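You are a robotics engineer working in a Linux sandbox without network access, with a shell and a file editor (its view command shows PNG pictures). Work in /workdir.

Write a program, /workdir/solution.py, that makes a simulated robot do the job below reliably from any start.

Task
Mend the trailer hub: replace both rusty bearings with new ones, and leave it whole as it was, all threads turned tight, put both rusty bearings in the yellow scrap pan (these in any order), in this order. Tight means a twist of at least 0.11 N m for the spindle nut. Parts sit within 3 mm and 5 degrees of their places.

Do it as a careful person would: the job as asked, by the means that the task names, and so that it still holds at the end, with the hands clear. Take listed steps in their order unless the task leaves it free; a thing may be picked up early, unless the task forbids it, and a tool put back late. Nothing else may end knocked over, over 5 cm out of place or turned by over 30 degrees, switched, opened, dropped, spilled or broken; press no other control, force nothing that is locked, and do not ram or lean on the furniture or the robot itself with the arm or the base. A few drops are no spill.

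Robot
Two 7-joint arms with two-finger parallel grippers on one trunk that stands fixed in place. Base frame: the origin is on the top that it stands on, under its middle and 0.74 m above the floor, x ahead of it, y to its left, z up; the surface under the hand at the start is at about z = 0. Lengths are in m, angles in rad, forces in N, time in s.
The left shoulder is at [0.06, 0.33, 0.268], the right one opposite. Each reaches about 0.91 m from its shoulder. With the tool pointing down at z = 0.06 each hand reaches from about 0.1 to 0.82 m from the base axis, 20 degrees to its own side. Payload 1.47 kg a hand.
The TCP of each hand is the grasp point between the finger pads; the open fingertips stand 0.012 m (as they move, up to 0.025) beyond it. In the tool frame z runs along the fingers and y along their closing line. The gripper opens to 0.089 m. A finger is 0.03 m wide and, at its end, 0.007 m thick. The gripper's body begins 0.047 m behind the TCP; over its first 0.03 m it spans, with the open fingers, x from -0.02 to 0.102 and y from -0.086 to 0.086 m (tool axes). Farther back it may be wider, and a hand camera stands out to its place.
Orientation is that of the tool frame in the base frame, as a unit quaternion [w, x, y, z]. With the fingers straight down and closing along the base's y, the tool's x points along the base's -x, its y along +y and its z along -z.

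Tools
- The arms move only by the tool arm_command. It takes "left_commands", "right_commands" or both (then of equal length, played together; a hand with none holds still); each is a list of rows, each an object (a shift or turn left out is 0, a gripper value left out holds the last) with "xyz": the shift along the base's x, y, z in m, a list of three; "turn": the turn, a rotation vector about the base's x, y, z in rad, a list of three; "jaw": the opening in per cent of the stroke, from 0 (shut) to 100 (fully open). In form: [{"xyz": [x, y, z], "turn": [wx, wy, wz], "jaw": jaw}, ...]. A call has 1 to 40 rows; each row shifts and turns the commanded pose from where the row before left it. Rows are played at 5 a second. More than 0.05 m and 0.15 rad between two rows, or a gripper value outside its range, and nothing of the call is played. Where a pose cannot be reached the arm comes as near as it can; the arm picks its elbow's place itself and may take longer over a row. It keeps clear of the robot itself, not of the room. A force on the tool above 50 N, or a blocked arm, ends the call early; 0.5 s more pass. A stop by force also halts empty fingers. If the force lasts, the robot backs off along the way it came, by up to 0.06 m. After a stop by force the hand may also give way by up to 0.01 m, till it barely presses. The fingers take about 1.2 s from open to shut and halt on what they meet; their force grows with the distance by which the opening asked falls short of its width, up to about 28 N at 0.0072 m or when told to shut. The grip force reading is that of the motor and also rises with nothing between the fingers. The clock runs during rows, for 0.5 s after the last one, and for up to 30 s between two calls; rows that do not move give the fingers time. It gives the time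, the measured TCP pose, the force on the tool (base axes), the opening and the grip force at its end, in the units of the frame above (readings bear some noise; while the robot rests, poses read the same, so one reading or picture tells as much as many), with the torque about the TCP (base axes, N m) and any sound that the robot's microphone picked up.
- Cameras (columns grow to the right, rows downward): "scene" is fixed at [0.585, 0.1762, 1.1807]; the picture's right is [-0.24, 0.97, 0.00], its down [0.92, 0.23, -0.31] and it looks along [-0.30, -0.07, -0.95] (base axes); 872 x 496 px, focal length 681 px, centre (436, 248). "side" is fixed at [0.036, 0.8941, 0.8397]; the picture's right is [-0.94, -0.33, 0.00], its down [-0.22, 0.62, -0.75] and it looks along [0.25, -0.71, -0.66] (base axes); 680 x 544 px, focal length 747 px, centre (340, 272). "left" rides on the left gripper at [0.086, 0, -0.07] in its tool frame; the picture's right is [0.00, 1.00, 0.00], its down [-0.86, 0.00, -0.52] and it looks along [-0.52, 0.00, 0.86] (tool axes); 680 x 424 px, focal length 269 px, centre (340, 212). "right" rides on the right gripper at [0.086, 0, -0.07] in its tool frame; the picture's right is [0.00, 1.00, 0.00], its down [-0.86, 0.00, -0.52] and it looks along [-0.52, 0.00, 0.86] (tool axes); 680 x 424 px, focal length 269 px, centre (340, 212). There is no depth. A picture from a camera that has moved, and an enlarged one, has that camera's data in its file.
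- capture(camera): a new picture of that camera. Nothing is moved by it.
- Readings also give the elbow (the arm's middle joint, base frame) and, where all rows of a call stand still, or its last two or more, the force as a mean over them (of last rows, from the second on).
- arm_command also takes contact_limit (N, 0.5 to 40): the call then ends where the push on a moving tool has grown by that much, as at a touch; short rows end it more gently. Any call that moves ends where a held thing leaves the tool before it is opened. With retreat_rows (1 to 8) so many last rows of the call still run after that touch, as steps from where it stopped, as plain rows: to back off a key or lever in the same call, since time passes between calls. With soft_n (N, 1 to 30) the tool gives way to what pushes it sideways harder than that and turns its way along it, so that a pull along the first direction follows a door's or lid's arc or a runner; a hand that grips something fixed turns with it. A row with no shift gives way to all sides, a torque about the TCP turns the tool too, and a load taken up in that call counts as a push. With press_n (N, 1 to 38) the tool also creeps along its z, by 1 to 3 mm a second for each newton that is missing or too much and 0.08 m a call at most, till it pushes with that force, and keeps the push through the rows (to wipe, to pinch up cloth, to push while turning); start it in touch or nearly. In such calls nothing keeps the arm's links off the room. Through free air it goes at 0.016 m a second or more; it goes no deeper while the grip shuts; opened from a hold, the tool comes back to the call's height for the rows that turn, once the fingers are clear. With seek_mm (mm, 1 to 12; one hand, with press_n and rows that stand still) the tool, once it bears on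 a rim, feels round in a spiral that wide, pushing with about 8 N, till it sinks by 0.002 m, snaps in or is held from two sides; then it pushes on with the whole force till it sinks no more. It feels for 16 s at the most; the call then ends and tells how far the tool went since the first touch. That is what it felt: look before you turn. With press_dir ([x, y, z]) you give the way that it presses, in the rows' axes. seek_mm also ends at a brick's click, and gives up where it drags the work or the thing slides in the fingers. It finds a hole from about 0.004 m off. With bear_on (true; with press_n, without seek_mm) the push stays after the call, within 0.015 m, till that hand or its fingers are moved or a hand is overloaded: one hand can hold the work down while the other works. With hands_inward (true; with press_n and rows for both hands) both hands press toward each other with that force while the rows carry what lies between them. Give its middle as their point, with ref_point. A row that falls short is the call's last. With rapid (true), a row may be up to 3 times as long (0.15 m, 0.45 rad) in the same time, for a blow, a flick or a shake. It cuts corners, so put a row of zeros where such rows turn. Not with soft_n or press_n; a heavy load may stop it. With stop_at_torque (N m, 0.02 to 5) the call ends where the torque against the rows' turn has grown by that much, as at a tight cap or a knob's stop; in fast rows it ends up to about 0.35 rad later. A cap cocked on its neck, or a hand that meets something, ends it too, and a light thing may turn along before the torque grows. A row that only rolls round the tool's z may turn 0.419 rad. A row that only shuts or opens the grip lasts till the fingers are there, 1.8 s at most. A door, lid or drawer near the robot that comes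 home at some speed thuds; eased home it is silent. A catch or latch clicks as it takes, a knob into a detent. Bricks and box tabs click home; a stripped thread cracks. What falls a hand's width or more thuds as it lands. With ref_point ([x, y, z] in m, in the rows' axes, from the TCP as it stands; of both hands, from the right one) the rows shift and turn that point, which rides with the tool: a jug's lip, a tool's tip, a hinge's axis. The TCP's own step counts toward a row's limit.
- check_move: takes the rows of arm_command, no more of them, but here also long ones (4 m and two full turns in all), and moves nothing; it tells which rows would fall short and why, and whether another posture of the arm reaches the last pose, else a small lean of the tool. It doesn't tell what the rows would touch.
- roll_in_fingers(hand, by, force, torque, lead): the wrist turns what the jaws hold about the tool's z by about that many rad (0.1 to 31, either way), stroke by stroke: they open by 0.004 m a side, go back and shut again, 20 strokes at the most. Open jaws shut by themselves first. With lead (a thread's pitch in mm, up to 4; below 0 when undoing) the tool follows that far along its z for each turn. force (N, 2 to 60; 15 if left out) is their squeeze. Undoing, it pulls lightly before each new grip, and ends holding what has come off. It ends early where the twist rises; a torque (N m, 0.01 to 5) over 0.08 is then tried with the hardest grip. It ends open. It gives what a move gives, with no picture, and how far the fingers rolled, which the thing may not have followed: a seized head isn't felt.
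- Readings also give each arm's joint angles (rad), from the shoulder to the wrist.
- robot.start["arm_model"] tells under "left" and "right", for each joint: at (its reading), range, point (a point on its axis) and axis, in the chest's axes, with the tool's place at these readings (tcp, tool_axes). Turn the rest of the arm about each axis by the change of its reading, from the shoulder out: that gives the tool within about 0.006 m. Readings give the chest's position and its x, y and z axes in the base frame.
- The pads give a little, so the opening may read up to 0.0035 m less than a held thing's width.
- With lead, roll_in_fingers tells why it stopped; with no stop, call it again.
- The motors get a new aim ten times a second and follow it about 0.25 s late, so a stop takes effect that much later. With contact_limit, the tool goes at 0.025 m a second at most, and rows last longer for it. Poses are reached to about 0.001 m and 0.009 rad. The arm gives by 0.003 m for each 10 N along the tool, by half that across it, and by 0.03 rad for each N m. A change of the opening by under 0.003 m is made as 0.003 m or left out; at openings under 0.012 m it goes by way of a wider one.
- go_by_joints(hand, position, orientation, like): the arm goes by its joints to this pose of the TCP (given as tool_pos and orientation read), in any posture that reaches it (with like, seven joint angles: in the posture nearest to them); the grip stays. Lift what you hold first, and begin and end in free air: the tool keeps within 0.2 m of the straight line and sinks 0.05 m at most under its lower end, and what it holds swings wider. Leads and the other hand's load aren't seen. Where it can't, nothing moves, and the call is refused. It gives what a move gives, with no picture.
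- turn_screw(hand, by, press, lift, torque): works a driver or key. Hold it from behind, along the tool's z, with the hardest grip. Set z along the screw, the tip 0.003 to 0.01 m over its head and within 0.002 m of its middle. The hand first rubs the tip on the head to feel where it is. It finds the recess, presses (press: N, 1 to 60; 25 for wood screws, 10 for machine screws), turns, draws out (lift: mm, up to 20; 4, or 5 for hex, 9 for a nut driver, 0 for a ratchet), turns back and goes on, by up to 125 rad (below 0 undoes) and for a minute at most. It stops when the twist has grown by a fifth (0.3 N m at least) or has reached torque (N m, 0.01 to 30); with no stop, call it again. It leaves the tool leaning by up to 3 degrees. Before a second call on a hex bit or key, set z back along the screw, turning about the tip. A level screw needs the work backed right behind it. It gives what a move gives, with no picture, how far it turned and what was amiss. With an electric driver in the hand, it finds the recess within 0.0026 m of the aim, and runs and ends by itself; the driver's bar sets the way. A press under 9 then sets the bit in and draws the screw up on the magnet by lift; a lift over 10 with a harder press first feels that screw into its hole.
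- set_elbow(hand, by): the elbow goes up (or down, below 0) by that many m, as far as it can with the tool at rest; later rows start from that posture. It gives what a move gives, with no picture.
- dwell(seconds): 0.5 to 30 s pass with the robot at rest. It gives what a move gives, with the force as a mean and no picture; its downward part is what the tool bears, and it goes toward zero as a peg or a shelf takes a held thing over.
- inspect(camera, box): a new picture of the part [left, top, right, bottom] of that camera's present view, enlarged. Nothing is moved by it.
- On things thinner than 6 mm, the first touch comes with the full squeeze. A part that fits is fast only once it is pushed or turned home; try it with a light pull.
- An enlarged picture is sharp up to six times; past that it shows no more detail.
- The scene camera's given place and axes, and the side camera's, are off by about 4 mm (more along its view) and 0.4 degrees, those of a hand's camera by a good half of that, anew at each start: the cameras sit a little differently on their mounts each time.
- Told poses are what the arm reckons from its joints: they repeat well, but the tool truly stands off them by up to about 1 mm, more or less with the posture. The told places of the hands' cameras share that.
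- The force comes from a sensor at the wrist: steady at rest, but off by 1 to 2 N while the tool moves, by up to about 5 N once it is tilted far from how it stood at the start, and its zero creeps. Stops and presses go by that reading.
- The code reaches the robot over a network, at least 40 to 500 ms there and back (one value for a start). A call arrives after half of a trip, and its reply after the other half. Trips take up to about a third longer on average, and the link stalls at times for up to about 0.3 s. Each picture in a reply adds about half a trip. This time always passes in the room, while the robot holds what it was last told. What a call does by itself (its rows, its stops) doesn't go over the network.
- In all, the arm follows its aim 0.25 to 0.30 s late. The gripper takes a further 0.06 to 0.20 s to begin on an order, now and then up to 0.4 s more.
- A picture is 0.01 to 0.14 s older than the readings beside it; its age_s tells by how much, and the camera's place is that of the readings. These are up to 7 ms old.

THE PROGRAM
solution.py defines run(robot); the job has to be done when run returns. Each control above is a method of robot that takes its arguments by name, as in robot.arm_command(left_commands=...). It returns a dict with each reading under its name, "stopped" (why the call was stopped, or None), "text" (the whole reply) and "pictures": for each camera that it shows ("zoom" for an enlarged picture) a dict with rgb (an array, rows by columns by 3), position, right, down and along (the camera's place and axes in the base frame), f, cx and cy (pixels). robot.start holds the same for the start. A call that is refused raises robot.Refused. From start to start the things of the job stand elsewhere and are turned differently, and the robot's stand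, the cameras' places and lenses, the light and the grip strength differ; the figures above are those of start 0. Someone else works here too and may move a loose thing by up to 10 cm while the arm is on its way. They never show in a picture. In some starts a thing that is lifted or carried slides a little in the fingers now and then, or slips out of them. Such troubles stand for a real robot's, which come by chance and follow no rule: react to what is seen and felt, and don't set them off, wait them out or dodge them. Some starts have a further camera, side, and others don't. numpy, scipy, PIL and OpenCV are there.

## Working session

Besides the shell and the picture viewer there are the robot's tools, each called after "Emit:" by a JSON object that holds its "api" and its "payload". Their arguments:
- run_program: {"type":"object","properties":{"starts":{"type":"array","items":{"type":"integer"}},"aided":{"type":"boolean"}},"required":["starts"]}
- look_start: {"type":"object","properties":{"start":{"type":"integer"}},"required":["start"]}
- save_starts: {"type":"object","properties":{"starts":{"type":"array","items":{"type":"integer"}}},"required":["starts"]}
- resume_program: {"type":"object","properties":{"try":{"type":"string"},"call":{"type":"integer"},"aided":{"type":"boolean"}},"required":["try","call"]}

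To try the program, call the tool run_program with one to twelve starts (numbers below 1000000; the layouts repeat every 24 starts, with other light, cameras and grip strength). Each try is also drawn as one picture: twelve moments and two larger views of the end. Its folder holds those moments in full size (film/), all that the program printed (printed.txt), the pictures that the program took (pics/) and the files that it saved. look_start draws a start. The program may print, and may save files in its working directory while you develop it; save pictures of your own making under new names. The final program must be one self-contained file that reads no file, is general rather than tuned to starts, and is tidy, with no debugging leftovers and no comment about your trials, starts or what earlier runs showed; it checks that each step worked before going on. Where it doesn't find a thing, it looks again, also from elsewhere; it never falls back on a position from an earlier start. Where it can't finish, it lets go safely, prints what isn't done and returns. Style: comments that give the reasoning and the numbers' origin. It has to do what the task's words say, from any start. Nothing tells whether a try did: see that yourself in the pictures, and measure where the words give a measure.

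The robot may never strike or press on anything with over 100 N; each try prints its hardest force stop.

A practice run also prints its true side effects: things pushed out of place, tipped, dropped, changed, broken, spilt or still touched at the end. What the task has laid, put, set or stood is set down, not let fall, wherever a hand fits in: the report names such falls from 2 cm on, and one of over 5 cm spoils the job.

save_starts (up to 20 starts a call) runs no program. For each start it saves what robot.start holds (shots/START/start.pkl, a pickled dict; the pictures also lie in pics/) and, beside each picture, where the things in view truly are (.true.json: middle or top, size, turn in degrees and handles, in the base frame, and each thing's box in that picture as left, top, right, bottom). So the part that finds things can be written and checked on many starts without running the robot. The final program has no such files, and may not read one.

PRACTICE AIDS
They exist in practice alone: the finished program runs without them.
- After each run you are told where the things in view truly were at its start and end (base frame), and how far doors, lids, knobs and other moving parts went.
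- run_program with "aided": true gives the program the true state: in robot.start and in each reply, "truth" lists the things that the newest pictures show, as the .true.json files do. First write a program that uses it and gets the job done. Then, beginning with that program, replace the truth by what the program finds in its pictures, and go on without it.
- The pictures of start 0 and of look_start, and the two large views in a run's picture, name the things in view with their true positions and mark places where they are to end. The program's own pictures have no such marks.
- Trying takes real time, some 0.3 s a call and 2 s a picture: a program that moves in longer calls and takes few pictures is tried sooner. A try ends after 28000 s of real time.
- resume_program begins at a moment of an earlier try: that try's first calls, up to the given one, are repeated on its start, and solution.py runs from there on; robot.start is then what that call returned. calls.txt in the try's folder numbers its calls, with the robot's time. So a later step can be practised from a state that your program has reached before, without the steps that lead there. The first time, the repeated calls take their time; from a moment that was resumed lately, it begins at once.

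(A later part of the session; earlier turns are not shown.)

```bash
cd /workdir; cat dev/p3_parts.py dev/p6_bench.py; sed -n 1,175p dev/p7_look.py
```

```text
# ---------------------------------------------------------------- the parts
# Sections in mm, measured in enlarged pictures of the parts; a loose part's origin is its middle.

def ring(half, marks=()):
    """A ring with two like faces, from the upper half of its section."""
    return Turned([(r, -z) for r, z in half[::-1]] + half, [(r, side * z) for r, z in marks for side in (-1, 1)])


BEARING = ring([(20.5, 8), (19.5, 9), (13.5, 9), (12.85, 8.1)], marks=[(15.4, 9), (16.4, 9)])
SPACER = ring([(16, 17), (13.5, 17), (12.85, 16.1)])
WASHER = ring([(18, 3), (10.8, 3), (10.3, 2.1)])
NUT = Nut(30, 15, 20)
CAP = Turned([(26.2, -25), (29.35, -25), (29.35, 19.5), (27.85, 23), (0, 25), (0, 15), (26.2, 15)])
HUB = Hub([(20.85, -27), (29.35, -27), (29.35, -23), (56, -23), (56, -15), (29.35, -15), (29.35, 19), (26, 19),
           (26, 26), (25, 27), (21.8, 27), (20.85, 25.8), (20.85, 19), (16.7, 19), (16.7, -15), (20.85, -15)],
          stud=[(0, -15), (5, -15), (5, 2), (4, 3), (0, 3)], pitch_radius=45)
SPINDLE = Turned([(0, 25), (33.7, 25), (33.7, 31), (16, 31), (16, 67), (12.5, 67), (12.5, 132.5), (10, 137),
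                  (10, 152.5), (8, 155), (0, 155)])

# The larger things have their origin on the table.
PLATE = Slab((-60, -80, 15), (60, 80, 25))
PLANK = Slab((-110, -340, -30), (110, 340, 15))    # reaching down into the table, as nothing gets under it
MAT = Slab((-100, -138, 15), (100, 130, 17))    # on the plank, with the stand beyond its +y edge
BOARD = Group([(PLANK, Pose()), (MAT, Pose())])
PAN_FLOOR = Slab((-50, -70, 0), (50, 70, 4))
PAN = Group([(PAN_FLOOR, Pose())]
            + [(wall, level_pose((0, 0, 0), yaw)) for yaw in (0, np.pi)
               for wall in (Slab((51, -75, 0), (55, 75, 28)), Slab((-55, 71, 0), (55, 75, 28)))])
# An A3 sheet on a prop that leans it back at 60 degrees.
LEAFLET = Group([(Slab((0, -210, -2), (297, 210, 0)), Pose([-0.06, 0, 0.008], turn([0, -np.pi / 3, 0])))])


# ---------------------------------------------------------------- what stands where

class Part:
    """A piece of the hub.

    width: across its gripped faces. seat: the height of its middle on the spindle. lead_in: how far above
    its seat it first bears, when it is put on. All in mm.
    grip: how the fingers hold it on the spindle, as grips takes it.
    period: the turn about its axis after which it looks the same, 0 if it is round.
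    """

    def __init__(self, name, shape, width, seat, grip, lead_in=0, period=0.0, reversible=True):
        self.name, self.shape, self.grip, self.period, self.reversible = name, shape, grip, period, reversible
        self.width, self.seat, self.lead_in = width * MM, seat * MM, lead_in * MM
        self.opening = self.width + 15 * MM
        self.pose = None
        self.misses = []    # the tool poses in which a hand has failed to get it since it was last found
        self.missed_at = None   # the place at which it has just failed to show

    @property
    def body(self):
        return self.shape, self.pose

    def spread(self, across, up, tilt):
        """How far a pose may be off, along and about the part's own axes, as fit takes it."""
        return [across, across, up, tilt, tilt, 0.1 if self.period else 0]

    def right_way_up(self, pose):
        return pose @ Pose(R=turn([np.pi, 0, 0])) if self.reversible and pose.axis[2] < 0 else pose

    def closing_lines(self, pose):
        """The lines, up to 32 degrees off the level, along which the pads meet the part's sides."""
        angles = np.arange(0, 2 * np.pi - 0.01, self.period or np.pi / 12)
        lines = [pose.R @ [-np.sin(angle), np.cos(angle), 0] for angle in angles]
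        if abs(pose.axis[2]) < 0.995:
            lines += [unit(np.cross(side * UP, pose.axis)) for side in (-1, 1)]
        return [line for line in lines if abs(line[2]) < 0.53]

    def grips(self, pose, lean, along, back):
        """Tools around the part, whose middle is along mm beside that of the pads and back mm behind their tips."""
        downs = [(line, unit(line[2] * line - UP)) for line in self.closing_lines(pose)]
        axes = [np.column_stack([np.cross(line, down), line, down]) @ turn([0, lean, 0]) for line, down in downs]
        return [Pose(pose.p - R @ [along * MM, 0, tip_reach(self.width) - back * MM], R) for R in axes]

    def bite(self, hold):
        """How far the part's wall reaches in between the pads."""
        _, low, high = max(self.shape.walls, key=lambda wall: wall[2] - wall[1])
        x, _, z = hold.to_world(np.linspace(low, high, 9)[:, None] * UP).T
        return np.minimum(15 * MM - np.abs(x), tip_reach(self.width) - z).max()

    def uprighting(self, hold):
        """The tool's lean that stands the held part up as far as the wrist allows, and the tilt that is left."""
        lean = np.arctan2(hold.axis[0], -hold.axis[2])
        lean = 0.2 + wrap(lean - 0.2, np.pi if self.reversible else 2 * np.pi)
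        return np.clip(lean, -0.4, 0.8), abs(lean - np.clip(lean, -0.4, 0.8))


def hub_parts(kind):
    """The hub's parts from the lowest up, with "rusty" or "new" bearings.

    The fingertips stop 1.5 mm or more above what the part sits on. The spindle stands too high over the inner
    bearing for the palm, so that one is held with the corners of the pads and the hand leant aside by 45 degrees.
    """
    return [Part(f"{kind} inner bearing", BEARING, 41, 76, (0.78, -8, 3)),
            Part("spacer", SPACER, 32, 102, (0, 0, 3)),
            Part("hub body", HUB, 58.7, 100, (0, 0, 2), period=np.pi / 2, reversible=False),
            Part(f"{kind} outer bearing", BEARING, 41, 128, (0, 0, -1.5)),
            Part("washer", WASHER, 36, 140, (0, 0, 1.3)),
            Part("spindle nut", NUT, 30, 151, (0, 0, 5), lead_in=8, period=np.pi / 3),
            Part("dust cap", CAP, 58.7, 144, (0, 0, 10), lead_in=3, reversible=False)]


class Bench:
    """What the robot knows of the table."""

    def __init__(self):
        self.fixtures = {}    # the poses of PLATE, BOARD, PAN and LEAFLET; the spindle stands on the plate's middle
        self.stack = []       # the parts on the spindle, from the lowest up
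        self.loose = []       # the parts that lie around
        self.lost = []        # the parts that have to be looked for; any other is in a hand
        self.blocked = []     # places where a step went wrong, and something unknown may lie

    @property
    def stand(self):
        return Pose(self.fixtures[PLATE].p * [1, 1, 0])

    def move_stand(self, point):
        for pose in [self.fixtures[PLATE]] + [part.pose for part in self.stack]:
            pose.p[:2] = point[:2]

    def move_pan(self, pose):
        for part in filter(self.in_pan, self.loose):
            part.pose = pose @ self.fixtures[PAN].inverse() @ part.pose
        self.fixtures[PAN] = pose

    def assembly(self):
        return Group([(SPINDLE, Pose())] + [(part.shape, self.stand.inverse() @ part.pose) for part in self.stack])

    def bodies(self, *without):
        """All (shape, pose) bodies, but for the parts and fixtures named."""
        spindle = [(SPINDLE, self.stand)] if PLATE in self.fixtures and SPINDLE not in without else []
        return (spindle + [(shape, pose) for shape, pose in self.fixtures.items() if shape not in without]
                + [part.body for part in self.stack + self.loose if part not in without])

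    def relief(self, margin, *without):
        """The relief with a margin around everything, and up to 15 mm more around the leaflet, seen from afar only."""
        relief = Relief(self.bodies(LEAFLET, *without), margin)
        if LEAFLET in self.fixtures and LEAFLET not in without:
            leaflet = Relief([(LEAFLET, self.fixtures[LEAFLET])], margin + min(4 * margin, 15 * MM))
            relief.heights = np.maximum(relief.heights, leaflet.heights)
        return relief

    def ground(self):
        """What a falling part can come to lie on."""
        return Relief(self.bodies(LEAFLET))

    def tallest(self):
        """How high any part may stand on the board, a lost one on its edge; the pan is lower."""
        return max([0.04] + [part.pose.p[2] + part.shape.top for part in self.loose]
                   + [MAT.high[2] + 2 * part.shape.radius for part in self.lost])

    def forget(self, part):
        for parts in (self.stack, self.loose, self.lost):
            if part in parts:
                parts.remove(part)

    def lose(self, part):
        self.forget(part)
        self.lost.append(part)

    def found(self, part, pose, among):
        self.forget(part)
        part.pose, part.misses = pose, []
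        among.append(part)

    def parking_places(self, part, reserved=()):
        """Places on the board where a part stands level with room for the fingers, as (cost, point).

        reserved: circles (point, radius) to keep free.
        """
        footing = part.shape.profile[part.shape.profile[:, 1] == part.shape.foot, 0].max() + 6 * MM
        local = square_grid(0.34, 0.02)
        on_mat = MAT.covers(local, -footing)
        level = on_mat | PLANK.covers(local, -footing - 8 * MM) & ~MAT.covers(local, footing)
        local[:, 2] = np.where(on_mat, MAT.high[2], PLANK.high[2])
        points = self.fixtures[BOARD].to_world(local[level])
        room = Relief(self.bodies(part, BOARD)).room(points)
        for point, radius in [*reserved, *[(point, 0.06) for point in self.blocked]]:
            room = np.minimum(room, np.linalg.norm((points - point)[:, :2], axis=1) - radius)
        # An open finger takes 20 mm beside the part; the rest is to spare. The mat is farthest from the board's edges.
        costs = 100 * np.maximum(0.03 + part.shape.radius - room, 0) + 0.5 * ~on_mat[level]
        return [(cost, p) for cost, p, r in zip(costs, points, room) if r > part.shape.radius + 0.012]

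    def pan_places(self):
        """Free places along the pan as (cost, point). Those at its ends are best, which leaves room for two."""
        places = [(-20 * abs(y), self.fixtures[PAN].to_world([0, y, PAN_FLOOR.high[2]]))
                  for y in (-0.032, -0.024, -0.016, 0.016, 0.024, 0.032)]
        return [(cost, p) for cost, p in places if all(np.linalg.norm(p - part.pose.p) > 0.047 for part in self.loose)]

    def on_stand(self, part):
        return PLATE.covers(self.fixtures[PLATE].to_local(part.pose.p), part.shape.radius)

    def in_pan(self, part):
        return part in self.loose and PAN_FLOOR.covers(self.fixtures[PAN].to_local(part.pose.p))


# ---------------------------------------------------------------- moving about and looking

# The hands stay out of these boxes (low, high): all that lies beyond the table's far edge, and the space over its
# far left, where a wall cabinet juts out from 0.5 m up.
FURNITURE = [((0.72, -2, -1), (2, 2, 2)), ((0.55, 0.25, 0.46), (2, 0.65, 2))]


class Surveyor:
    """Moves the arms, one at a time, and keeps the bench up to date by looking."""

    def __init__(self, robot):
        self.robot, self.bench = robot, Bench()
        self.arms = [Arm(robot, "left"), Arm(robot, "right")]
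        self.scene = View(robot.start["pictures"]["scene"], Mount(4 * MM, 0.007))
        self.fitter = None    # the arm that works on the hub
        self.before = None    # a picture from before the work, and the parts' bodies in it

    def route(self, arm, goal):
        """Poses to a goal: straight up, in one hump over whatever is in the way, and straight down.

        Any loose part may have been moved, so the hump clears the tallest of them everywhere.
        """
        relief, cloud, poses = self.bench.relief(15 * MM), arm.cloud(), arm.path(goal)
        relief.heights = np.maximum(relief.heights, self.bench.tallest())
        clearance = (20 if arm.held else 30) * MM
        least = [pose.p[2] + max(clearance - relief.gap(pose.to_world(cloud)), 0) for pose in poses]
        least = maximum_filter1d(least, 3)
        heights = np.minimum(np.maximum.accumulate(least), np.maximum.accumulate(least[::-1])[::-1])
        return [pose.raised(z - pose.p[2]) for pose, z in zip(poses, heights)] + [goal]

    def travel(self, arm, goal):
        """Follow the route, halting at its corners, which the lagging arm would cut, and feeling the way down."""
        poses = self.route(arm, goal)
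        rows = rows_through([arm.pose, poses[0]], 15 * MM) + STILL + rows_through(poses[:-1], 25 * MM) + STILL
        stopped = arm.play(rows)
        if not stopped and poses[-2].p[2] > goal.p[2] + 1 * MM:
            if goal.tilt < np.pi - 0.5 and goal.p[2] < 0.12:
                arm.lift_elbow(0.42)    # a leaning hand's forearm would else lie level, as low as the spindle's tip
            stopped = arm.shift(goal.p - arm.pose.p, contact_limit=8)
        if stopped:
            raise Trouble(f"the {arm.name} hand met something on its way")

    def may_go(self, arm, goal):
        poses, cloud = self.route(arm, goal), thinned(arm.cloud(), 1500)
        points = np.vstack([pose.to_world(cloud) for pose in poses])
        return all(box_distance(points, *box).min() > 0 for box in FURNITURE) and arm.can_follow(poses)

    def park(self, *arms):
        """Take arms out to their sides, clear of the work and of the fixed camera's view, in their plain posture."""
        for arm in arms:
            rest = Pose([0.38, 0.6 * arm.side, 0.4], tool_axes(np.pi))
            if np.linalg.norm(arm.pose.p - rest.p) > 0.02:
                with contextlib.suppress(OutOfReach):
                    self.travel(arm, rest)
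            if arm.contorted or np.linalg.norm(arm.pose.p - rest.p) > 0.02:
                # By its joints the hand swings up to 0.2 m wide, so that is done beside the table, with room all round.
                beside = Pose([0.1, 0.68 * arm.side, 0.4], tool_axes(-1.7 * arm.side))
                with contextlib.suppress(OutOfReach):
                    self.travel(arm, beside)
                arm.go_by_joints(beside)
                self.travel(arm, rest)

    def make_ready(self, arm):
        """Park the other arm, and straighten this one if it is empty."""
        self.park(*[other for other in self.arms if other is not arm])
        if arm.contorted and not arm.held:
            self.park(arm)

    def go(self, arm, goal):
        self.make_ready(arm)
        self.travel(arm, goal)

    def nearest_arm(self, point):
        return min(self.arms, key=lambda arm: np.linalg.norm(point[:2] - arm.foot))

    def choose(self, arms, options, fits=lambda tool: True):
        """The (arm, tool) that costs least, among options (cost, tool) that fit and are in reach; None if none is."""
        ranked = []
        for arm in arms:
            # Changing arms takes a while, so one that is parked has to be clearly the better one.
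            parked = abs(arm.pose.p[1]) > 0.55 and arm.pose.p[2] > 0.35
            costed = sorted(((cost + arm.strain(tool) + 0.5 * parked, tool) for cost, tool in options),
                            key=lambda option: option[0])
            fitting = list(itertools.islice((option for option in costed if fits(option[1])), 30))
            # Neighbours in the ranking are much alike, so after the best few only every fourth is tried.
            ranked += [(fitting[0][0], arm, fitting[:3] + fitting[5::4])] if fitting else []
        for _, arm, fitting in sorted(ranked, key=lambda entry: entry[0]):
            self.make_ready(arm)
            for cost, tool in fitting:
                if self.may_go(arm, tool):
                    log("  CHOSE", arm.name, tool.p, "yaw", round(heading(tool), 2), "tilt", round(np.pi - tool.tilt, 2), "cost", round(cost, 2))  #DBG
                    return arm, tool
        return None

    def look_at(self, point, size, arms, distance=0.08, besides=None):
        """Bring a hand's camera to a point and take a picture, as (arm, view); besides is a view to differ from."""
        relief, cloud, bodies = self.bench.relief(15 * MM), hand_points(Arm.STROKE), self.bench.bodies()
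        options = []
        # The camera looks in under the hand, so in a tight spot the hand can stand back by some 50 mm.
        for yaw, lean, back in itertools.product(np.arange(12) * np.pi / 6, (0, 0.4, -0.3), (0, 0.05)):
            tool = Pose(point + tool_axes(yaw, lean) @ [back, 0, -distance - back / 2], tool_axes(yaw, lean))
            lift = max(30 * MM - relief.gap(tool.to_world(cloud)), 0)
            eye = tool.raised(lift).to_world(Arm.EYE)
            hidden = not unhidden(point[None] + 12 * MM * UP, eye, bodies)[0]
            if besides is None or unit(eye - point) @ unit(besides.camera().p - point) < np.cos(0.65):
                options.append((20 * lift + 10 * back + 3 * hidden, tool.raised(lift)))
        choice = self.choose(arms, options)
        if choice is None:
            raise OutOfReach("no hand gets a view of a place")
        self.go(*choice)
        return choice[0], choice[0].look(point, size)

    def overviews(self):
        """Sets of wide pictures of the table, each set from other places."""
        for x, y, z in ((0.40, 0.22, 0.42), (0.34, 0.08, 0.45), (0.42, 0.36, 0.45)):
            views = []
            for arm in self.arms:
                self.go(arm, Pose([x, y * arm.side, z], tool_axes(np.pi, 0.25)))
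                views.append(arm.look())
            yield views
            yield [self.scene_view()]

    def find_fixtures(self, *wanted):
        """Find fixtures anywhere on the table, to some 7 mm. Only the leaflet may be missing."""
        capped = Group([(PLATE, Pose()), (SPINDLE, Pose()), (HUB, Pose(0.1 * UP)), (CAP, Pose(0.144 * UP))])
        signs = {PLATE: (capped, RED, ring_edge(0.02, 0.169)[:, :3], 0.03, np.arange(0, np.pi, 0.17)),
                 PAN: (PAN, YELLOW, PAN_FLOOR.surface, 0.03, np.arange(0, np.pi, 0.17)),
                 BOARD: (BOARD, DARK, MAT.surface, 0.06, np.arange(0, np.pi, 0.035)),
                 LEAFLET: (LEAFLET, PALE, LEAFLET.surface, 0.12, np.arange(-1, 1, 0.07))}
        missing = list(wanted)
        for views in self.overviews():
            for fixture in list(missing):
                pose = find_fixture(views, *signs[fixture])
                if pose is not None:
                    log("FIXTURE", [k for k, v in globals().items() if v is fixture][0], pose.p, round(pose.yaw, 3))  #DBG
                    if fixture is PAN and PAN in self.bench.fixtures:
                        self.bench.move_pan(pose)
                    self.bench.fixtures[fixture] = pose
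                    missing.remove(fixture)
            if not missing:
                return
        if missing != [LEAFLET]:
            raise Trouble("the stand, the board or the pan is not to be seen")

    def calibrate(self, arm, shape, pose, point, size):
        """Find how a hand's camera truly sits, and with it a shape's pose, by looking at the shape from three sides."""
        views = []
        for yaw in arm.unwound(point) + np.array([-1.5, 0, 1.5]):
            tool = Pose(point + 0.08 * UP, tool_axes(yaw))
            self.go(arm, tool.raised(max(30 * MM - self.bench.relief(15 * MM).gap(tool.to_world(arm.cloud())), 0)))
            views.append(arm.look(point, size))
        pose = best_shift(views, shape, pose, 20 * MM, slack=2.5 * MM)
        before = arm.mount.error, arm.mount.covariance
        pose = fit(views, shape, pose, [5 * MM, 5 * MM, 0.3 * MM, 0.002, 0.002, 0.1],
                   windows=(4, 2.5, 1.5, 0.8, 0.4, 0.2), calibrate=True)
        log("CALIBRATED", arm.name, pose.p * 1000, round(pose.yaw, 3), arm.mount.error * 1000, match(views, shape, pose, slack=0.5 * MM))  #DBG
        if match(views, shape, pose, slack=0.5 * MM) < 0.2:
            arm.mount.error, arm.mount.covariance = before
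            raise Trouble(f"the {arm.name} camera does not show what the wide pictures showed")
        return pose

    def survey(self, parts):
        """Find the stand, the board, the pan and the leaflet, and calibrate both hands' cameras."""
        bench = self.bench
        self.park(*self.arms)
        self.find_fixtures(PLATE, BOARD, PAN, LEAFLET)
        if bench.fixtures[BOARD].to_local(bench.stand.p)[1] < 0:
            bench.fixtures[BOARD] = bench.fixtures[BOARD].moved(by=np.pi * UP)
        for part in parts:
            part.pose = level_pose(bench.stand.p + part.seat * UP, bench.fixtures[PLATE].yaw)
        bench.stack = list(parts)
        self.fitter = self.nearest_arm(bench.stand.p)
        for arm in sorted(self.arms, key=lambda arm: arm is self.fitter):
```

```bash
cd /workdir; sed -n 1,300p dev/p8_job.py
```

```text
# ---------------------------------------------------------------- handling parts

class Handler(Surveyor):
    """Picks parts up and puts them down."""

    def any_grips(self, part):
        """Options for gripping a loose part: best a deep grip from which it can be stood upright on the table."""
        options = []
        corners = np.array([(x, 0, tip_reach(part.width)) for x in (-15 * MM, 15 * MM)])
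        outline = thinned(part.shape.surface, 600)
        for lean, along, back in itertools.product((0, -0.6, -0.4, 0.4, 0.6, 0.78), (0, -6, 6, -11, 11, -20, 20),
                                                   (12, 9, 6, 3, 1.3, -3, -8)):
            for tool in part.grips(part.pose, lean, along, back):
                hold = tool.inverse() @ part.pose
                if part.bite(hold) > 3.5 * MM:
                    final_lean, tilt = part.uprighting(hold)
                    up = tool_axes(0, final_lean)[2]
                    drop = max((hold.to_world(outline) @ up).min() - (corners @ up).min() + 1 * MM, 0)
                    options.append((3 * tilt + 0.08 * (12 - back) + 0.04 * abs(along) + 300 * drop, tool))
        return options

    def room_test(self, part, margin=4 * MM):
        """A test of whether the hand has room to come in around a part, with a margin beside and 1 mm under it.

        The wrist joint stands out towards the trunk, so it can meet the stand but not the leaflet.
        """
        bench = self.bench
        own = [SPINDLE, *bench.stack] if part in bench.stack else []   # the grips on the spindle fit by design
        around, near = bench.relief(margin, part, *own), bench.relief(margin, part, LEAFLET, *own)
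        clouds = [(around, hand_points(part.width)), (near, WRIST)]
        clouds += [(around, hand_points(part.opening) - back * UP) for back in (0, 0.012, 0.03)]
        return lambda tool: all(relief.gap(tool.to_world(cloud)) > 1 * MM for relief, cloud in clouds)

    def hovering(self, tool, part):
        """A pose drawn back until the hand is 8 mm above a part: along the fingers, or along the spindle."""
        top, way = part.pose.to_world(part.shape.surface)[:, 2].max(), UP if part in self.bench.stack else tool.axis
        return tool.moved(way / way[2] * (top + 8 * MM - tool.to_world(hand_points(part.opening))[:, 2].min()))

    def slides_over(self, tool, part):
        """Whether the hand comes in around a part and shuts with nothing but its pads touching it."""
        def gap(width, places):
            return part.shape.distance(part.pose.to_local(hand_points(width) @ tool.R.T + places[:, None])).min()

        way = np.linspace(tool.p, self.hovering(tool, part).p, 8)
        return gap(part.width + 5 * MM, way[:1]) > 0 and gap(part.opening, way) > 1 * MM

    def take(self, part, arms, options, margin=4 * MM):
        """Grip a part in the best of the ways given, and tell by which arm; None if there is no room or reach."""
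        def failed(tool):
            return sum(np.linalg.norm(tool.p - miss.p) / 0.02 + np.linalg.norm(tool.R[:, 1] - miss.R[:, 1]) < 0.6
                       for miss in part.misses)

        has_room = self.room_test(part, margin)
        choice = self.choose(arms, [(cost + 2 * failed(tool), tool) for cost, tool in options],
                             lambda tool: has_room(tool) and self.slides_over(tool, part))
        if choice is None:
            return None
        arm, tool = choice
        hold = tool.inverse() @ part.pose
        part.misses.append(tool)
        self.go(arm, self.hovering(tool, part).raised(15 * MM))
        arm.set_jaws(part.opening)
        if part in self.bench.loose:
            self.confirm(arm, part)
            tool = part.pose @ hold.inverse()
        self.come_to(arm, self.hovering(tool, part))
        if arm.shift(tool.p - arm.pose.p, 3 * MM, contact_limit=6):
            arm.shift(self.hovering(tool, part).p - arm.pose.p, 5 * MM)
            raise Trouble(f"the fingers met something beside the {part.name}")
        self.shut_on(arm, part)
        if part in self.bench.loose:
            self.bench.forget(part)
        return arm

    def pick_up(self, part, margins):
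        """Grip a loose part as it lies, with either hand, and with the widest of some margins (mm) that allows it."""
        options = self.any_grips(part)
        return next(filter(None, (self.take(part, self.arms, options, margin * MM) for margin in margins)), None)

    def come_to(self, arm, goal):
        """The last few centimetres to a pose, guarded."""
        if arm.play(rows_through([arm.pose, goal], 5 * MM) + STILL, contact_limit=8):
            raise Trouble(f"the {arm.name} hand met something")
        arm.settle(goal)

    def shut_on(self, arm, part):
        """Shut the fingers, and let the hand follow if the part is not quite between them."""
        arm.zero = arm.rest()
        arm.set_jaws(0)
        arm.rest()
        # The pads give by up to 3.5 mm, and the nut is 4.6 mm wider over its corners.
        if not -4.5 * MM < arm.width - part.width < 5 * MM:
            arm.set_jaws(part.opening)
            raise Trouble(f"the fingers did not shut on the {part.name}")
        arm.ease(arm.zero, (1, 1, 0))
        arm.held, arm.hold = part, arm.pose.inverse() @ part.pose
        arm.hold.p[1] = 0

    def let_go(self, arm):
        part, arm.held = arm.held, None
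        arm.set_jaws(part.opening)
        rise = self.hovering(arm.pose, part).p[2] + 15 * MM - arm.pose.p[2]
        if arm.shift(rise * UP, 5 * MM, contact_limit=8):
            raise Trouble(f"the fingers catch on the {part.name}")

    def set_down(self, arm, places, wanted=lambda pose: True):
        """Stand the held part on the best of some places (cost, point) by touch, and see that it stays there."""
        part = arm.held
        lean, tilt = part.uprighting(arm.hold)
        lowest = (arm.cloud() @ tool_axes(0, lean)[2]).min()
        options = []
        for (cost, point), yaw in itertools.product(places, heading(arm.pose) + np.arange(12) * np.pi / 6):
            R = tool_axes(yaw, lean)
            tool = Pose(np.r_[(point - R @ arm.hold.p)[:2], point[2] - lowest], R)
            options.append((cost + np.linalg.norm(tool.p - arm.pose.p) + 0.1 * abs(wrap(yaw - heading(arm.pose))), tool))

        def standing(tool):
            load = tool @ arm.hold
            return level_pose(np.r_[load.p[:2], tool.p[2] + lowest - part.shape.foot], part.right_way_up(load).yaw)

        has_room = self.room_test(part)
        choice = self.choose([arm], options, lambda tool: has_room(tool.raised(1.1 * MM)) and wanted(standing(tool)))
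        if choice is None:
            raise Trouble(f"there is no room to put the {part.name} down")
        tool = choice[1]
        self.go(arm, tool.raised(15 * MM))
        zero = arm.rest()
        # A part that comes down on its edge turns in the fingers, and so lets them sink farther.
        if not arm.sink(tool.p[2] - 10 * MM - tilt * part.shape.radius, zero) or arm.pose.p[2] > tool.p[2] + 12 * MM:
            raise Trouble(f"the {part.name} does not come to stand where it should")
        arm.ease(zero + 1.5 * UP)
        standing_pose = standing(Pose(np.r_[arm.pose.p[:2], tool.p[2]], arm.pose.R))
        self.bench.found(part, standing_pose if tilt < 0.1 else arm.load, self.bench.loose)
        self.let_go(arm)
        if tilt < 0.1:
            self.confirm(arm, part)
        else:
            self.search(part)

    def parking_places(self, part, taker):
        """Places on the board as (cost, point), best where the taker reaches them easily.

        The hub body needs much room, so its place is kept free while it is still on the spindle.
        """
        reserved = [(point, HUB.radius) for hub in self.bench.stack if hub.shape is HUB and hub is not part
                    for _, point in self.parking_places(hub, self.fitter)[:1]]
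        places = [(cost + taker.strain(Pose(point, tool_axes(taker.unwound(point))))
                   + np.linalg.norm(point - self.bench.stand.p), point)
                  for cost, point in self.bench.parking_places(part, reserved)]
        return sorted(places, key=lambda place: place[0])

    def lay_aside(self, arm, taker, style):
        """Park the held part on the board, where another arm, or the same, can later take it in a given style."""
        part = arm.held
        has_room = self.room_test(part)
        self.set_down(arm, self.parking_places(part, taker), lambda pose: any(
            taker.strain(tool) < 2 and has_room(tool) for tool in part.grips(pose, *style)))

    def fetch(self, part, arm, style):
        """Get a loose part into a hand in a given style; one that lies askew or out of reach is first parked anew."""
        if part not in self.bench.loose:
            self.search(part)
        for _ in range(4):
            easy = [(0, tool) for tool in part.grips(part.pose, *style) if arm.strain(tool) < 2.5]
            if part.pose.tilt < 0.01 and self.take(part, [arm], easy):
                return
            helper = self.pick_up(part, (4, 2, 0))
            if helper is None:
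                raise Trouble(f"no hand gets at the {part.name}")
            self.lay_aside(helper, arm, style)
        raise Trouble(f"the {part.name} does not come to lie flat")

    def check_hold(self, arm):
        """Measure how the part sits in the fingers: it can slide along the pads, but stays midway between them."""
        part, pose = arm.held, arm.load
        view = arm.look(pose.p, 2.4 * part.shape.radius + 0.012)
        slides, aside = np.arange(-10, 11) * MM, np.arange(-2, 3) * MM
        shifts = np.array(list(itertools.product(slides, aside, slides))) @ arm.pose.R.T
        pose = pose.moved(shifts[np.argmax(scan(view, part.shape, pose, shifts, 0.6 * MM))])
        pose = fit([view], part.shape, pose, part.spread(2 * MM, 2 * MM, 0), windows=(1.2, 0.8, 0.4, 0.2), axes=pose.R)
        score = match([view], part.shape, pose)
        log("HOLD", part.name, ((arm.pose.inverse() @ pose).p - arm.hold.p) * 1000, round(score, 2), "tilt", round(turn_of(fit([view], part.shape, pose, part.spread(2 * MM, 2 * MM, 0.1), windows=(.8, .4, .2), axes=pose.R).R @ pose.R.T) @ arm.pose.R[:, 1], 3), "at", pose.p * 1000)  #DBG
        spy(self.robot, arm.name)  #DBG
        if score < 0.25:
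            raise Trouble(f"the {part.name} has turned in the fingers")
        arm.hold = arm.pose.inverse() @ pose


# ---------------------------------------------------------------- the job

PITCH = 2 * MM / (2 * np.pi)    # the nut's travel per radian
TRIES = 8                       # for each step of the job


class Mechanic(Handler):
    """Strips the hub, builds it up with the new bearings, and scraps the old ones."""

    def __init__(self, robot):
        super().__init__(robot)
        self.old_stack = hub_parts("rusty")
        self.new_stack = [new if new.shape is BEARING else old for old, new in zip(self.old_stack, hub_parts("new"))]
        self.rusty = [part for part in self.old_stack if part.shape is BEARING]

    def steps(self):
        """The job in its order, as (what is to be done, how)."""
        yield "finding the hub, the board and the pan", lambda: self.survey(self.old_stack)
        for part in self.new_stack:
            if part.shape is BEARING:
                yield f"finding the {part.name}", functools.partial(self.search, part)
        yield "noting how the table looks", self.remember
        for part in reversed(self.old_stack):
            yield f"taking the {part.name} off", functools.partial(self.strip, part)
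        for part in self.new_stack:
            yield f"fitting the {part.name}", functools.partial(self.mount, part)
        for part in self.rusty:
            yield f"putting the {part.name} in the pan", functools.partial(self.scrap, part)
        yield "a last look at the pan, with the hands drawn back", self.finish

    def next_taker(self, part):
        """Which arm will take a parked part next, and in which style."""
        if part in self.rusty:
            return self.nearest_arm(self.bench.fixtures[PAN].p), (0, 0, 6)
        return self.fitter, part.grip

    def take_on_spindle(self, part):
        if not self.take(part, [self.fitter], [(0, tool) for tool in part.grips(part.pose, *part.grip)]):
            raise Trouble(f"the hand does not get at the {part.name}")

    def clear_stand(self):
        """Park what has fallen onto the stand, as far as a hand gets at it for now."""
        for part in filter(self.bench.on_stand, list(self.bench.loose)):
            helper = self.pick_up(part, (4, 2))
            if helper:
                self.lay_aside(helper, *self.next_taker(part))

    def strip(self, part):
        bench = self.bench
        if part not in bench.loose:
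            self.locate_stand(part)
        if part in bench.lost:
            self.search(part)
        if part in bench.stack:
            self.take_off(self.fitter, part)
        self.clear_stand()

    def take_off(self, arm, part):
        self.take_on_spindle(part)
        if part.shape is CAP:
            self.pull_cap(arm)
        if part.shape is NUT:
            self.unscrew(arm)
        self.lift_off(arm)
        if part.shape is CAP:
            # The told poses err by up to 1 mm as the wrist rolls, and so does the calibration. What the fingers
            # hold is truly midway between them, which sets the camera right along their closing line.
            self.check_hold(arm)
            arm.mount.error[0] -= arm.hold.p[1]
            arm.hold.p[1] = 0
        self.lay_aside(arm, *self.next_taker(part))

    def lift_off(self, arm):
        """Draw the held part straight up off the spindle, giving way sideways where it rubs."""
        part, start = arm.held, arm.pose.p[2]
        for _ in range(5):
            # The limit leaves room for the heaviest part's weight, the hub body's 4 N.
            if not arm.shift((SPINDLE.top + 8 * MM - part.shape.foot - arm.load.p[2]) * UP, 4 * MM, contact_limit=10):
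                self.bench.forget(part)
                return
            arm.rest()
            arm.ease(arm.zero, (1, 1, 0))
        arm.sink(start, arm.zero)
        raise Trouble(f"the {part.name} sticks on the spindle")

    def pull_cap(self, arm):
        """Pull in short steps, so that the force grows by some 4 N at a time, until the cap gives."""
        start = arm.pose.p[2]
        for _ in range(16):
            pull = (arm.zero - arm.probe(-1.5 * MM))[2]
            log("PULL", round(pull, 1), round((arm.pose.p[2] - start) * 1000, 1))  #DBG
            if pull < 3 and arm.pose.p[2] - start > 4 * MM:
                return
            if pull > 44:
                break
        raise Trouble("the dust cap does not come off")

    def regrip_nut(self, arm, nut, winding, firmly):
        """Take the nut's flats anew with the last joint near an angle, firmly or with 1.5 mm of play like a spanner.

        A firm grip that is 1 mm off the axis drags the stand as it turns, so the free run is made with play.
        """
        def line_up():
            tool = min(nut.grips(nut.pose, *nut.grip), key=lambda tool: abs(arm.winding(tool) - winding))
            arm.play(roll_rows(arm.winding(tool) - arm.winding(arm.pose), 0.35) + STILL)
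            arm.settle(tool)

        arm.held = None
        arm.set_jaws(nut.opening)
        line_up()
```

```bash
cd /workdir; sed -n 300,540p dev/p8_job.py; sed -n 175,340p dev/p7_look.py
```

```text
        line_up()
        if firmly:
            self.measure_stand(arm.look(nut.pose.p, 0.07))
            line_up()
            self.shut_on(arm, nut)
        else:
            arm.set_jaws(nut.width + 1.5 * MM)

    def turn_nut(self, arm, nut, angle, step, limit):
        """Turn the nut, above 0 to undo it, following its thread; tell whether a torque over the limit stopped it."""
        before = arm.winding(arm.pose)
        stopped = arm.play(roll_rows(angle, step, PITCH * angle) + STILL * 3, stop_at_torque=limit)
        turned = arm.winding(arm.pose) - before
        if arm.held:
            arm.ease(arm.zero, (1, 1, 0))
        else:
            turned -= np.clip(turned, -0.17, 0.17)   # the play lets the nut lag by some 10 degrees
        height = np.clip(nut.pose.p[2] + PITCH * turned, nut.seat, nut.seat + nut.lead_in)
        nut.pose = level_pose(np.r_[nut.pose.p[:2], height], nut.pose.yaw + turned)
        log("TURNED", round(turned, 2), round(height * 1000, 1), stopped, arm.force - arm.zero, arm.torque[2])  #DBG
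        return stopped

    def on_thread(self, arm):
        """Try the firmly held nut with a light pull: 3 mm make some 6 N on its thread, and else lift it."""
        pull = (arm.zero - arm.probe(-3 * MM))[2]
        log("ON THREAD?", pull)  #DBG
        if pull > 2.5:
            arm.ease(arm.zero)
        return pull > 2.5

    def unscrew(self, arm):
        nut = arm.held
        if nut.pose.p[2] < nut.seat + 2 * MM and self.turn_nut(arm, nut, np.pi / 3, 0.1, 1.0):
            raise Trouble("the spindle nut does not break loose")
        # The thread is four turns long, which makes nine strokes.
        for _ in range(16):
            if nut.pose.p[2] > nut.seat + nut.lead_in - 0.3 * MM:
                if not arm.held:
                    self.regrip_nut(arm, nut, 0.0, firmly=True)
                if not self.on_thread(arm):
                    return
            self.regrip_nut(arm, nut, -np.pi / 2, firmly=False)
            self.turn_nut(arm, nut, np.pi, 0.25, 0.3)
        raise Trouble("the spindle nut does not come off its thread")

    def start_thread(self, arm, nut):
        """Turn the nut by a third of a turn, gripped firmly and lightly pressed, until it holds against a pull."""
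        for _ in range(5):
            for _ in range(2):
                self.turn_nut(arm, nut, -np.pi / 3, 0.1, 0.12)
            arm.ease(arm.zero)
            if self.on_thread(arm):
                return
            arm.sink(arm.pose.p[2] - 8 * MM, arm.zero)
            self.regrip_nut(arm, nut, np.pi / 3, firmly=True)
            arm.probe(1.5 * MM)
        raise Trouble("the spindle nut does not take its thread")

    def screw_on(self, arm):
        """Run the nut down with play, and turn it home slowly with a firm grip."""
        nut, firmly = arm.held, False
        if nut.pose.p[2] > nut.seat + nut.lead_in - 2 * MM:
            self.start_thread(arm, nut)
        for _ in range(30):
            self.regrip_nut(arm, nut, np.pi / 6 if firmly else np.pi / 2, firmly)
            if not firmly:
                firmly = self.turn_nut(arm, nut, -np.pi, 0.15, 0.08) or nut.pose.p[2] < nut.seat + 0.1 * MM
            elif self.turn_nut(arm, nut, -np.pi / 3, 0.025, 0.12) and self.tighten(arm, nut):
                return
            else:
                firmly = nut.pose.p[2] < nut.seat + 1.2 * MM
        raise Trouble("the spindle nut does not come tight")

    def tighten(self, arm, nut):
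        """Creep up to a twist of 0.2 N m, read at rest: safely over the 0.11 asked, and about what the nut had."""
        for _ in range(12):
            arm.play(roll_rows(-0.015, 0.02) + STILL * 3)
            log("TIGHTEN", arm.torque[2], arm.force - arm.zero, round(heading(arm.pose), 3))  #DBG
            if arm.torque[2] > 0.2:
                return True
        return False

    def press_cap(self, arm, cap):
        """Press the cap home with the shut fingertips, 5 N at a time, until it snaps. In a grip it slides at 15 N."""
        touch = cap.pose.p + (CAP.top + tip_reach(0)) * UP
        self.go(arm, Pose(touch + 15 * MM * UP, tool_axes(arm.unwound(touch))))
        arm.set_jaws(0)
        zero = arm.rest()
        arm.sink(touch[2] - 6 * MM, zero)
        for _ in range(20):
            log("PRESS", arm.force - zero, round((arm.pose.p[2] - tip_reach(0) - CAP.top - cap.seat) * 1000, 1), arm.snapped)  #DBG
            if arm.snapped or arm.force[2] - zero[2] > 44:    # at 50 N the robot stops
                break
            arm.play([{"xyz": [*((arm.force - zero) * arm.GIVE)[:2], -1.5 * MM]}] + STILL * 3)
        arm.shift(30 * MM * UP)
        arm.set_jaws(cap.opening)
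        if not arm.snapped:
            raise Trouble("the dust cap does not snap home")

    def put_on(self, arm):
        """Carry the held part over the spindle and line it up, the hub body turned as it was."""
        bench, part = self.bench, arm.held
        above = bench.stand.p + (SPINDLE.top + (7 if part.shape is CAP else 0) * MM - part.shape.foot) * UP
        turns = np.arange(0, 2 * np.pi - 0.01, np.pi / 2 if part.shape is HUB else np.pi / 12)
        yaws = (bench.fixtures[PLATE].yaw if part.shape is HUB else arm.load.yaw) + turns
        options = [(float(part.shape is HUB and by > 0), level_pose(above + 15 * MM * UP, yaw) @ arm.hold.inverse())
                   for by, yaw in zip(turns, yaws)]
        relief, cloud = bench.relief(4 * MM, SPINDLE, *bench.stack), arm.cloud()
        sinking = above[2] + 15 * MM - part.seat
        choice = self.choose([arm], options, lambda tool: relief.gap(tool.to_world(cloud)) > sinking)
        if choice is None:
            raise Trouble("the hand does not get over the spindle")
        self.go(*choice)
        self.check_hold(arm)
        if part.grip[0]:
            # A leaning wrist stands a little differently off its told pose, so the spindle is measured anew.
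            view, held = arm.look(bench.stand.p + 0.135 * UP, 0.085), [(part.shape, arm.load)]
            pose = fit([view], bench.assembly(), bench.stand, [1 * MM, 1 * MM, 0.3 * MM, 0.003, 0.003, 0], held)
            above[:2] = pose.to_world(0.14 * UP)[:2]
        self.come_to(arm, level_pose(above + 4 * MM * UP, arm.load.yaw) @ arm.hold.inverse())

    def insert(self, arm):
        """Let the held part down the spindle until it bears, which it has to do at its seat or its lead-in."""
        bench, part = self.bench, arm.held
        height, arm.zero = part.seat + part.lead_in, arm.rest()
        bears = arm.sink(arm.pose.p[2] - arm.load.p[2] + height - 4 * MM, arm.zero)
        log("SANK", part.name, bears, round((arm.load.p[2] - part.seat) * 1000, 1))  #DBG
        if not bears or arm.load.p[2] > height + 1.5 * MM:
            self.lift_off(arm)
            raise Trouble(f"the {part.name} does not go down to its seat")
        bench.found(part, level_pose(bench.stand.p + height * UP, arm.load.yaw), bench.stack)

    def mount(self, part):
        bench, arm = self.bench, self.fitter
        self.locate_stand(part)
        if part not in bench.stack:
            self.fetch(part, arm, part.grip)
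            arm.snapped = False
            self.put_on(arm)
            self.insert(arm)
        elif part.shape is NUT:
            self.take_on_spindle(part)
        if part.shape is NUT:
            self.screw_on(arm)
        if arm.held:
            arm.ease(arm.zero + 1.5 * UP)
            self.let_go(arm)
        if part.shape is CAP:
            self.press_cap(arm, part)
        self.locate_stand(part)
        if part not in bench.stack or part.pose.p[2] > part.seat + 1.6 * MM:
            raise Trouble(f"the {part.name} does not show on its seat")

    def scrap(self, part):
        bench = self.bench
        arm, style = self.next_taker(part)
        if not self.sees_pan(arm):
            self.find_fixtures(PAN)
            if not self.sees_pan(arm):
                raise Trouble("the pan is not where it seemed to be")
        # One that has fallen into the pan stays there, unless it leaves no room for the other.
        if bench.in_pan(part) and (bench.pan_places() or all(map(bench.in_pan, self.rusty))):
            self.confirm(self.look_at(part.pose.p, 0.1, [arm])[0], part)
            return
        self.fetch(part, arm, style)
        if not self.sees_pan(arm):
            raise Trouble("the pan has been moved")
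        self.set_down(arm, bench.pan_places())

    def finish(self):
        self.review()
        for part in self.rusty:
            if not self.bench.in_pan(part):
                self.scrap(part)
        self.park(*self.arms)

    def recover(self, trouble):
        """Bring both hands to rest, open and empty, with whatever they held put down, and see what has moved."""
        bench = self.bench
        for arm in self.arms:
            part = arm.held
            if part is None:
                continue
            if isinstance(trouble, Slipped):
                part.pose, arm.held = arm.load, None
                bench.lose(part)
                arm.set_jaws(part.opening)
                spy(self.robot, "scene")  #DBG
            elif part in bench.stack:
                self.let_go(arm)
            else:
                bench.blocked.append(arm.pose.p)
                self.lay_aside(arm, *self.next_taker(part))
                self.search(part)
        self.review()

    def withdraw(self):
        """Leave off safely: park what a hand holds, or else lower it where it is, and draw the hands back."""
        with contextlib.suppress(Trouble, self.robot.Refused):
            self.recover(None)
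        for arm in self.arms:
            with contextlib.suppress(Trouble, self.robot.Refused):
                if arm.held:
                    arm.sink(0.0, arm.rest())
                    self.let_go(arm)
            arm.held = None
            with contextlib.suppress(Trouble, self.robot.Refused):
                self.park(arm)

    def attempt(self, step):
        """Run a step, each of which starts from whatever state it finds, until it works; the last trouble is raised."""
        trouble = None
        for _ in range(TRIES):
            try:
                if trouble:
                    self.recover(trouble)
                return step()
            except (Trouble, self.robot.Refused) as caught:
                trouble = caught
                print(f"Trouble: {trouble}.")
                log("TROUBLE", trouble)  #DBG
                spy(self.robot, "scene")  #DBG
        raise Stuck(trouble)


def run(robot):
    mechanic = Mechanic(robot)
    steps = list(mechanic.steps())
    for index, (name, step) in enumerate(steps):
        try:
            log("STEP", name)  #DBG
            mechanic.attempt(step)
            spy(robot, "scene")  #DBG
        except Stuck as reason:
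            mechanic.withdraw()
            print(f"Giving up: {reason}.")
            print("Not done:", "; ".join(name for name, _ in steps[index:]))
            return
    print("The hub is mended and both rusty bearings are in the pan.")
        for arm in sorted(self.arms, key=lambda arm: arm is self.fitter):
            if arm is self.fitter:
                pose = self.calibrate(arm, bench.assembly(), bench.stand, bench.stand.p + 0.135 * UP, 0.11)
                bench.move_stand(pose.p)
            else:
                board = bench.fixtures[BOARD]
                pose = self.calibrate(arm, BOARD, board, board.to_world([0, MAT.low[1], MAT.high[2]]), np.inf)
                bench.fixtures[BOARD] = level_pose(pose.p * [1, 1, 0], pose.yaw)

    def locate_stand(self, part):
        """Look at the stand from above, and whether a part is on the spindle: a lost one may have dropped there."""
        bench, arm = self.bench, self.fitter
        top = max([SPINDLE.top] + [fitted.pose.p[2] + fitted.shape.top for fitted in bench.stack])
        if part in bench.lost:
            top += part.shape.top - part.shape.foot
        self.go(arm, Pose(bench.stand.p + (top + 0.045) * UP, tool_axes(arm.unwound(bench.stand.p))))
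        view = arm.look(bench.stand.p + 0.125 * UP, 0.1)
        if part in bench.lost:
            self.check_seat(view, part)
        try:
            self.measure_stand(view)
        finally:
            if part in bench.stack[-1:]:
                self.check_seat(view, part)

    def check_seat(self, view, part):
        """Count a part as on the spindle or as lost. Its outline is much like that of the next, so it must hide that."""
        bench = self.bench
        bench.lose(part)
        score, pose = seating(view, part, bench.stand, bench.bodies())
        log("ON SPINDLE?", part.name, round(score, 2), round(shows_through(view, (part.shape, pose), bench.assembly(), bench.stand), 2), round(pose.p[2] * 1000, 1))  #DBG
        if score > max(0.3, 3 * shows_through(view, (part.shape, pose), bench.assembly(), bench.stand)):
            bench.found(part, pose, bench.stack)

    def measure_stand(self, view):
        """Measure where the spindle is, as the stand slides under some 5 N, and how the parts sit on it."""
        bench = self.bench
        bench.move_stand(best_shift([view], bench.assembly(), bench.stand, 10 * MM).p)
        for _ in range(2):
            pose = fit([view], bench.assembly(), bench.stand, [2 * MM, 2 * MM, 0.3 * MM, 0.003, 0.003, 0])
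            bench.move_stand(pose.to_world(0.14 * UP))
            for part in bench.stack:
                if part.period or part.lead_in:
                    score, pose = seating(view, part, bench.stand, bench.bodies(part))
                    part.pose = pose if score > 0.25 else part.pose
        log("STAND", bench.stand.p[:2] * 1000, round(match([view], bench.assembly(), bench.stand), 2), [(p.name, round(p.pose.p[2] * 1000, 1), round(p.pose.yaw, 2), round(match([view], *p.body, bench.bodies(p), 0.5 * MM), 2)) for p in bench.stack[-1:]])  #DBG
        if match([view], bench.assembly(), bench.stand) < 0.15:
            raise Trouble("the spindle does not look as it should")

    def sees_pan(self, arm):
        """Look whether the pan is within 15 mm of where it was, and if so measure its pose."""
        pan = self.bench.fixtures[PAN]
        view = self.look_at(pan.p, 0.22, [arm], 0.07 if arm.held else 0.14)[1]
        others = [(arm.held.shape, arm.load)] if arm.held else []
        pose = best_shift([view], PAN, pan, 15 * MM, others, 1.5 * MM)
        pose = fit([view], PAN, pose, [3 * MM, 3 * MM, 0, 0, 0, 0.1], others, windows=(3, 1.5, 0.8))
        log("PAN", pose.p * 1000, round(pose.yaw, 3), match([view], PAN, pose, others, 1 * MM))  #DBG
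        if match([view], PAN, pose, others, 1 * MM) < 0.3:
            return False
        self.bench.move_pan(pose)
        return True

    def scene_view(self, point=None, size=np.inf):
        """A picture from the fixed camera with the arms out of the way, enlarged as a hand's is."""
        self.park(*self.arms)
        if point is None:
            return View(self.robot.capture(camera="scene")["pictures"]["scene"], self.scene.mount)
        reply = self.robot.inspect(camera="scene", box=self.scene.box_around(point, size))
        return View(reply["pictures"]["zoom"], self.scene.mount)

    def remember(self):
        bench = self.bench
        self.before = self.scene_view(), [(part.shape, part.pose.moved()) for part in bench.stack + bench.loose]

    def review(self):
        """Check by the fixed camera, which is off by up to 15 mm, that no loose part has been moved."""
        bench, moved = self.bench, []
        for part in bench.loose:
            view = self.scene_view(part.pose.p, 0.2)
            pose = best_shift([view], part.shape, part.pose, 20 * MM, slack=1 * MM)
            log("REVIEW", part.name, (pose.p - part.pose.p) * 1000, round(match([view], part.shape, pose, slack=0.8 * MM), 2))  #DBG
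            if match([view], part.shape, pose, slack=0.8 * MM) < 0.3:
                moved.append(part)
        for part in moved:
            bench.lose(part)
        for part in moved:
            self.search(part)
        bench.blocked.clear()

    def confirm(self, arm, part):
        """Look from where the hand is whether a loose part lies where it should, and correct its pose."""
        view, others = arm.look(part.pose.p, 2 * part.shape.radius + 0.03), self.bench.bodies(part)
        pose = best_shift([view], part.shape, part.pose, 10 * MM, others)
        pose = fit([view], part.shape, pose, [2 * MM, 2 * MM, 0.3 * MM, 0, 0, 0.1 if part.period else 0], others)
        score = match([view], part.shape, pose, others, 0.5 * MM)
        log("CONFIRM", part.name, pose.p * 1000, (pose.p - part.pose.p) * 1000, round(score, 2))  #DBG
        missed_at, part.missed_at = part.missed_at, None
        if score > 0.3:
            part.pose = pose
        # If a search has just found it at the same place again, it is only hidden from here, or shows poorly.
        elif missed_at is None or np.linalg.norm(part.pose.p - missed_at) > 5 * MM:
            part.missed_at = part.pose.p
            self.bench.lose(part)
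            raise Trouble(f"the {part.name} is not where it was")

    def examine(self, part, point):
        """Look at a place from two sides, and tell whether a part lies there; if so it is known from then on."""
        bench, size, distance = self.bench, 2 * part.shape.radius + 0.06, part.shape.radius + 0.06
        views = [self.look_at(point, size, self.arms, distance)[1]]
        views.append(self.look_at(point, size, self.arms, distance, besides=views[0])[1])
        score, pose = closest_match(views, part, point, bench.bodies())
        pose = part.right_way_up(pose)
        rust = np.mean([view.share_of(RED, pose.to_world(ring_edge(17 * MM, 9 * MM)[:, :3])) for view in views])
        log("EXAMINED", part.name, point * 1000, pose.p * 1000, "tilt", round(pose.tilt, 3), "score", round(score, 2), "rust", round(rust, 2))  #DBG
        if score < 0.3 or any(np.linalg.norm(pose.p - other.pose.p) < 0.02 for other in bench.loose):
            return False
        if part.shape is BEARING and (rust > 0.3) != part.name.startswith("rusty"):
            return False
        bench.found(part, levelled(part, pose, bench.ground()), bench.loose)
        return True

    def leads(self, part):
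        """Points where a part may lie: under its last place, where the table has changed, and where it seems to show.

        For the last, ever farther tiles of the table are searched. The fixed camera is quick, so the hands' cameras,
        which also see what is hidden from it, lag by one tile.
        """
        bench = self.bench
        last = (part.pose or bench.fixtures[BOARD]).p * [1, 1, 0]
        if self.before:
            under = bench.ground().under(last + square_grid(part.shape.radius / 2, 2 * MM)).max()
            yield last + (under + (0 if under > 0.1 else part.shape.top)) * UP    # on the spindle it hangs askew
            known = self.before[1] + bench.bodies(*bench.fixtures)
            points = newcomers(self.before[0], self.scene_view(), known, part.shape.radius)
            log("  NEWCOMERS", np.array(points) * 1000)  #DBG
            yield from sorted(points, key=lambda point: np.linalg.norm(point - last))[:4]
        tiles = [tile for tile in last + square_grid(1.2, 0.24) if box_distance(tile[:2], *TABLE) < 0.1]
        looks = sorted(itertools.product(tiles, (False, True)),
                       key=lambda look: np.linalg.norm(look[0] - last) + 0.3 * look[1])
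        for tile, by_hand in looks:
            tile = np.r_[np.clip(tile[:2], TABLE[0] + 0.12, TABLE[1] - 0.12), 0.02]
            try:
                view = self.look_at(tile, 0.32, self.arms, 0.25)[1] if by_hand else self.scene_view(tile, 0.32)
            except OutOfReach:
                continue
            for score, pose in sightings(view, part, tile, bench.ground(), bench.bodies(BOARD, PLATE, PAN)):
                if score > 0.25: log("  SIGHTING", part.name, by_hand, pose.p * 1000, round(pose.tilt, 2), round(score, 2))  #DBG
                if score > (0.3 if by_hand else 0.38):
                    yield pose.p

    def search(self, part):
        """Find a part that is not where it was, or has not been seen yet."""
        self.bench.lose(part)
        known = [other.pose.p for other in self.bench.loose]
        for point in self.leads(part):
            if all(np.linalg.norm(point - other) > 0.015 for other in known):
                with contextlib.suppress(OutOfReach):
                    if self.examine(part, point):
                        return
                known.append(point)
        raise Trouble(f"the {part.name} is not to be found")
```

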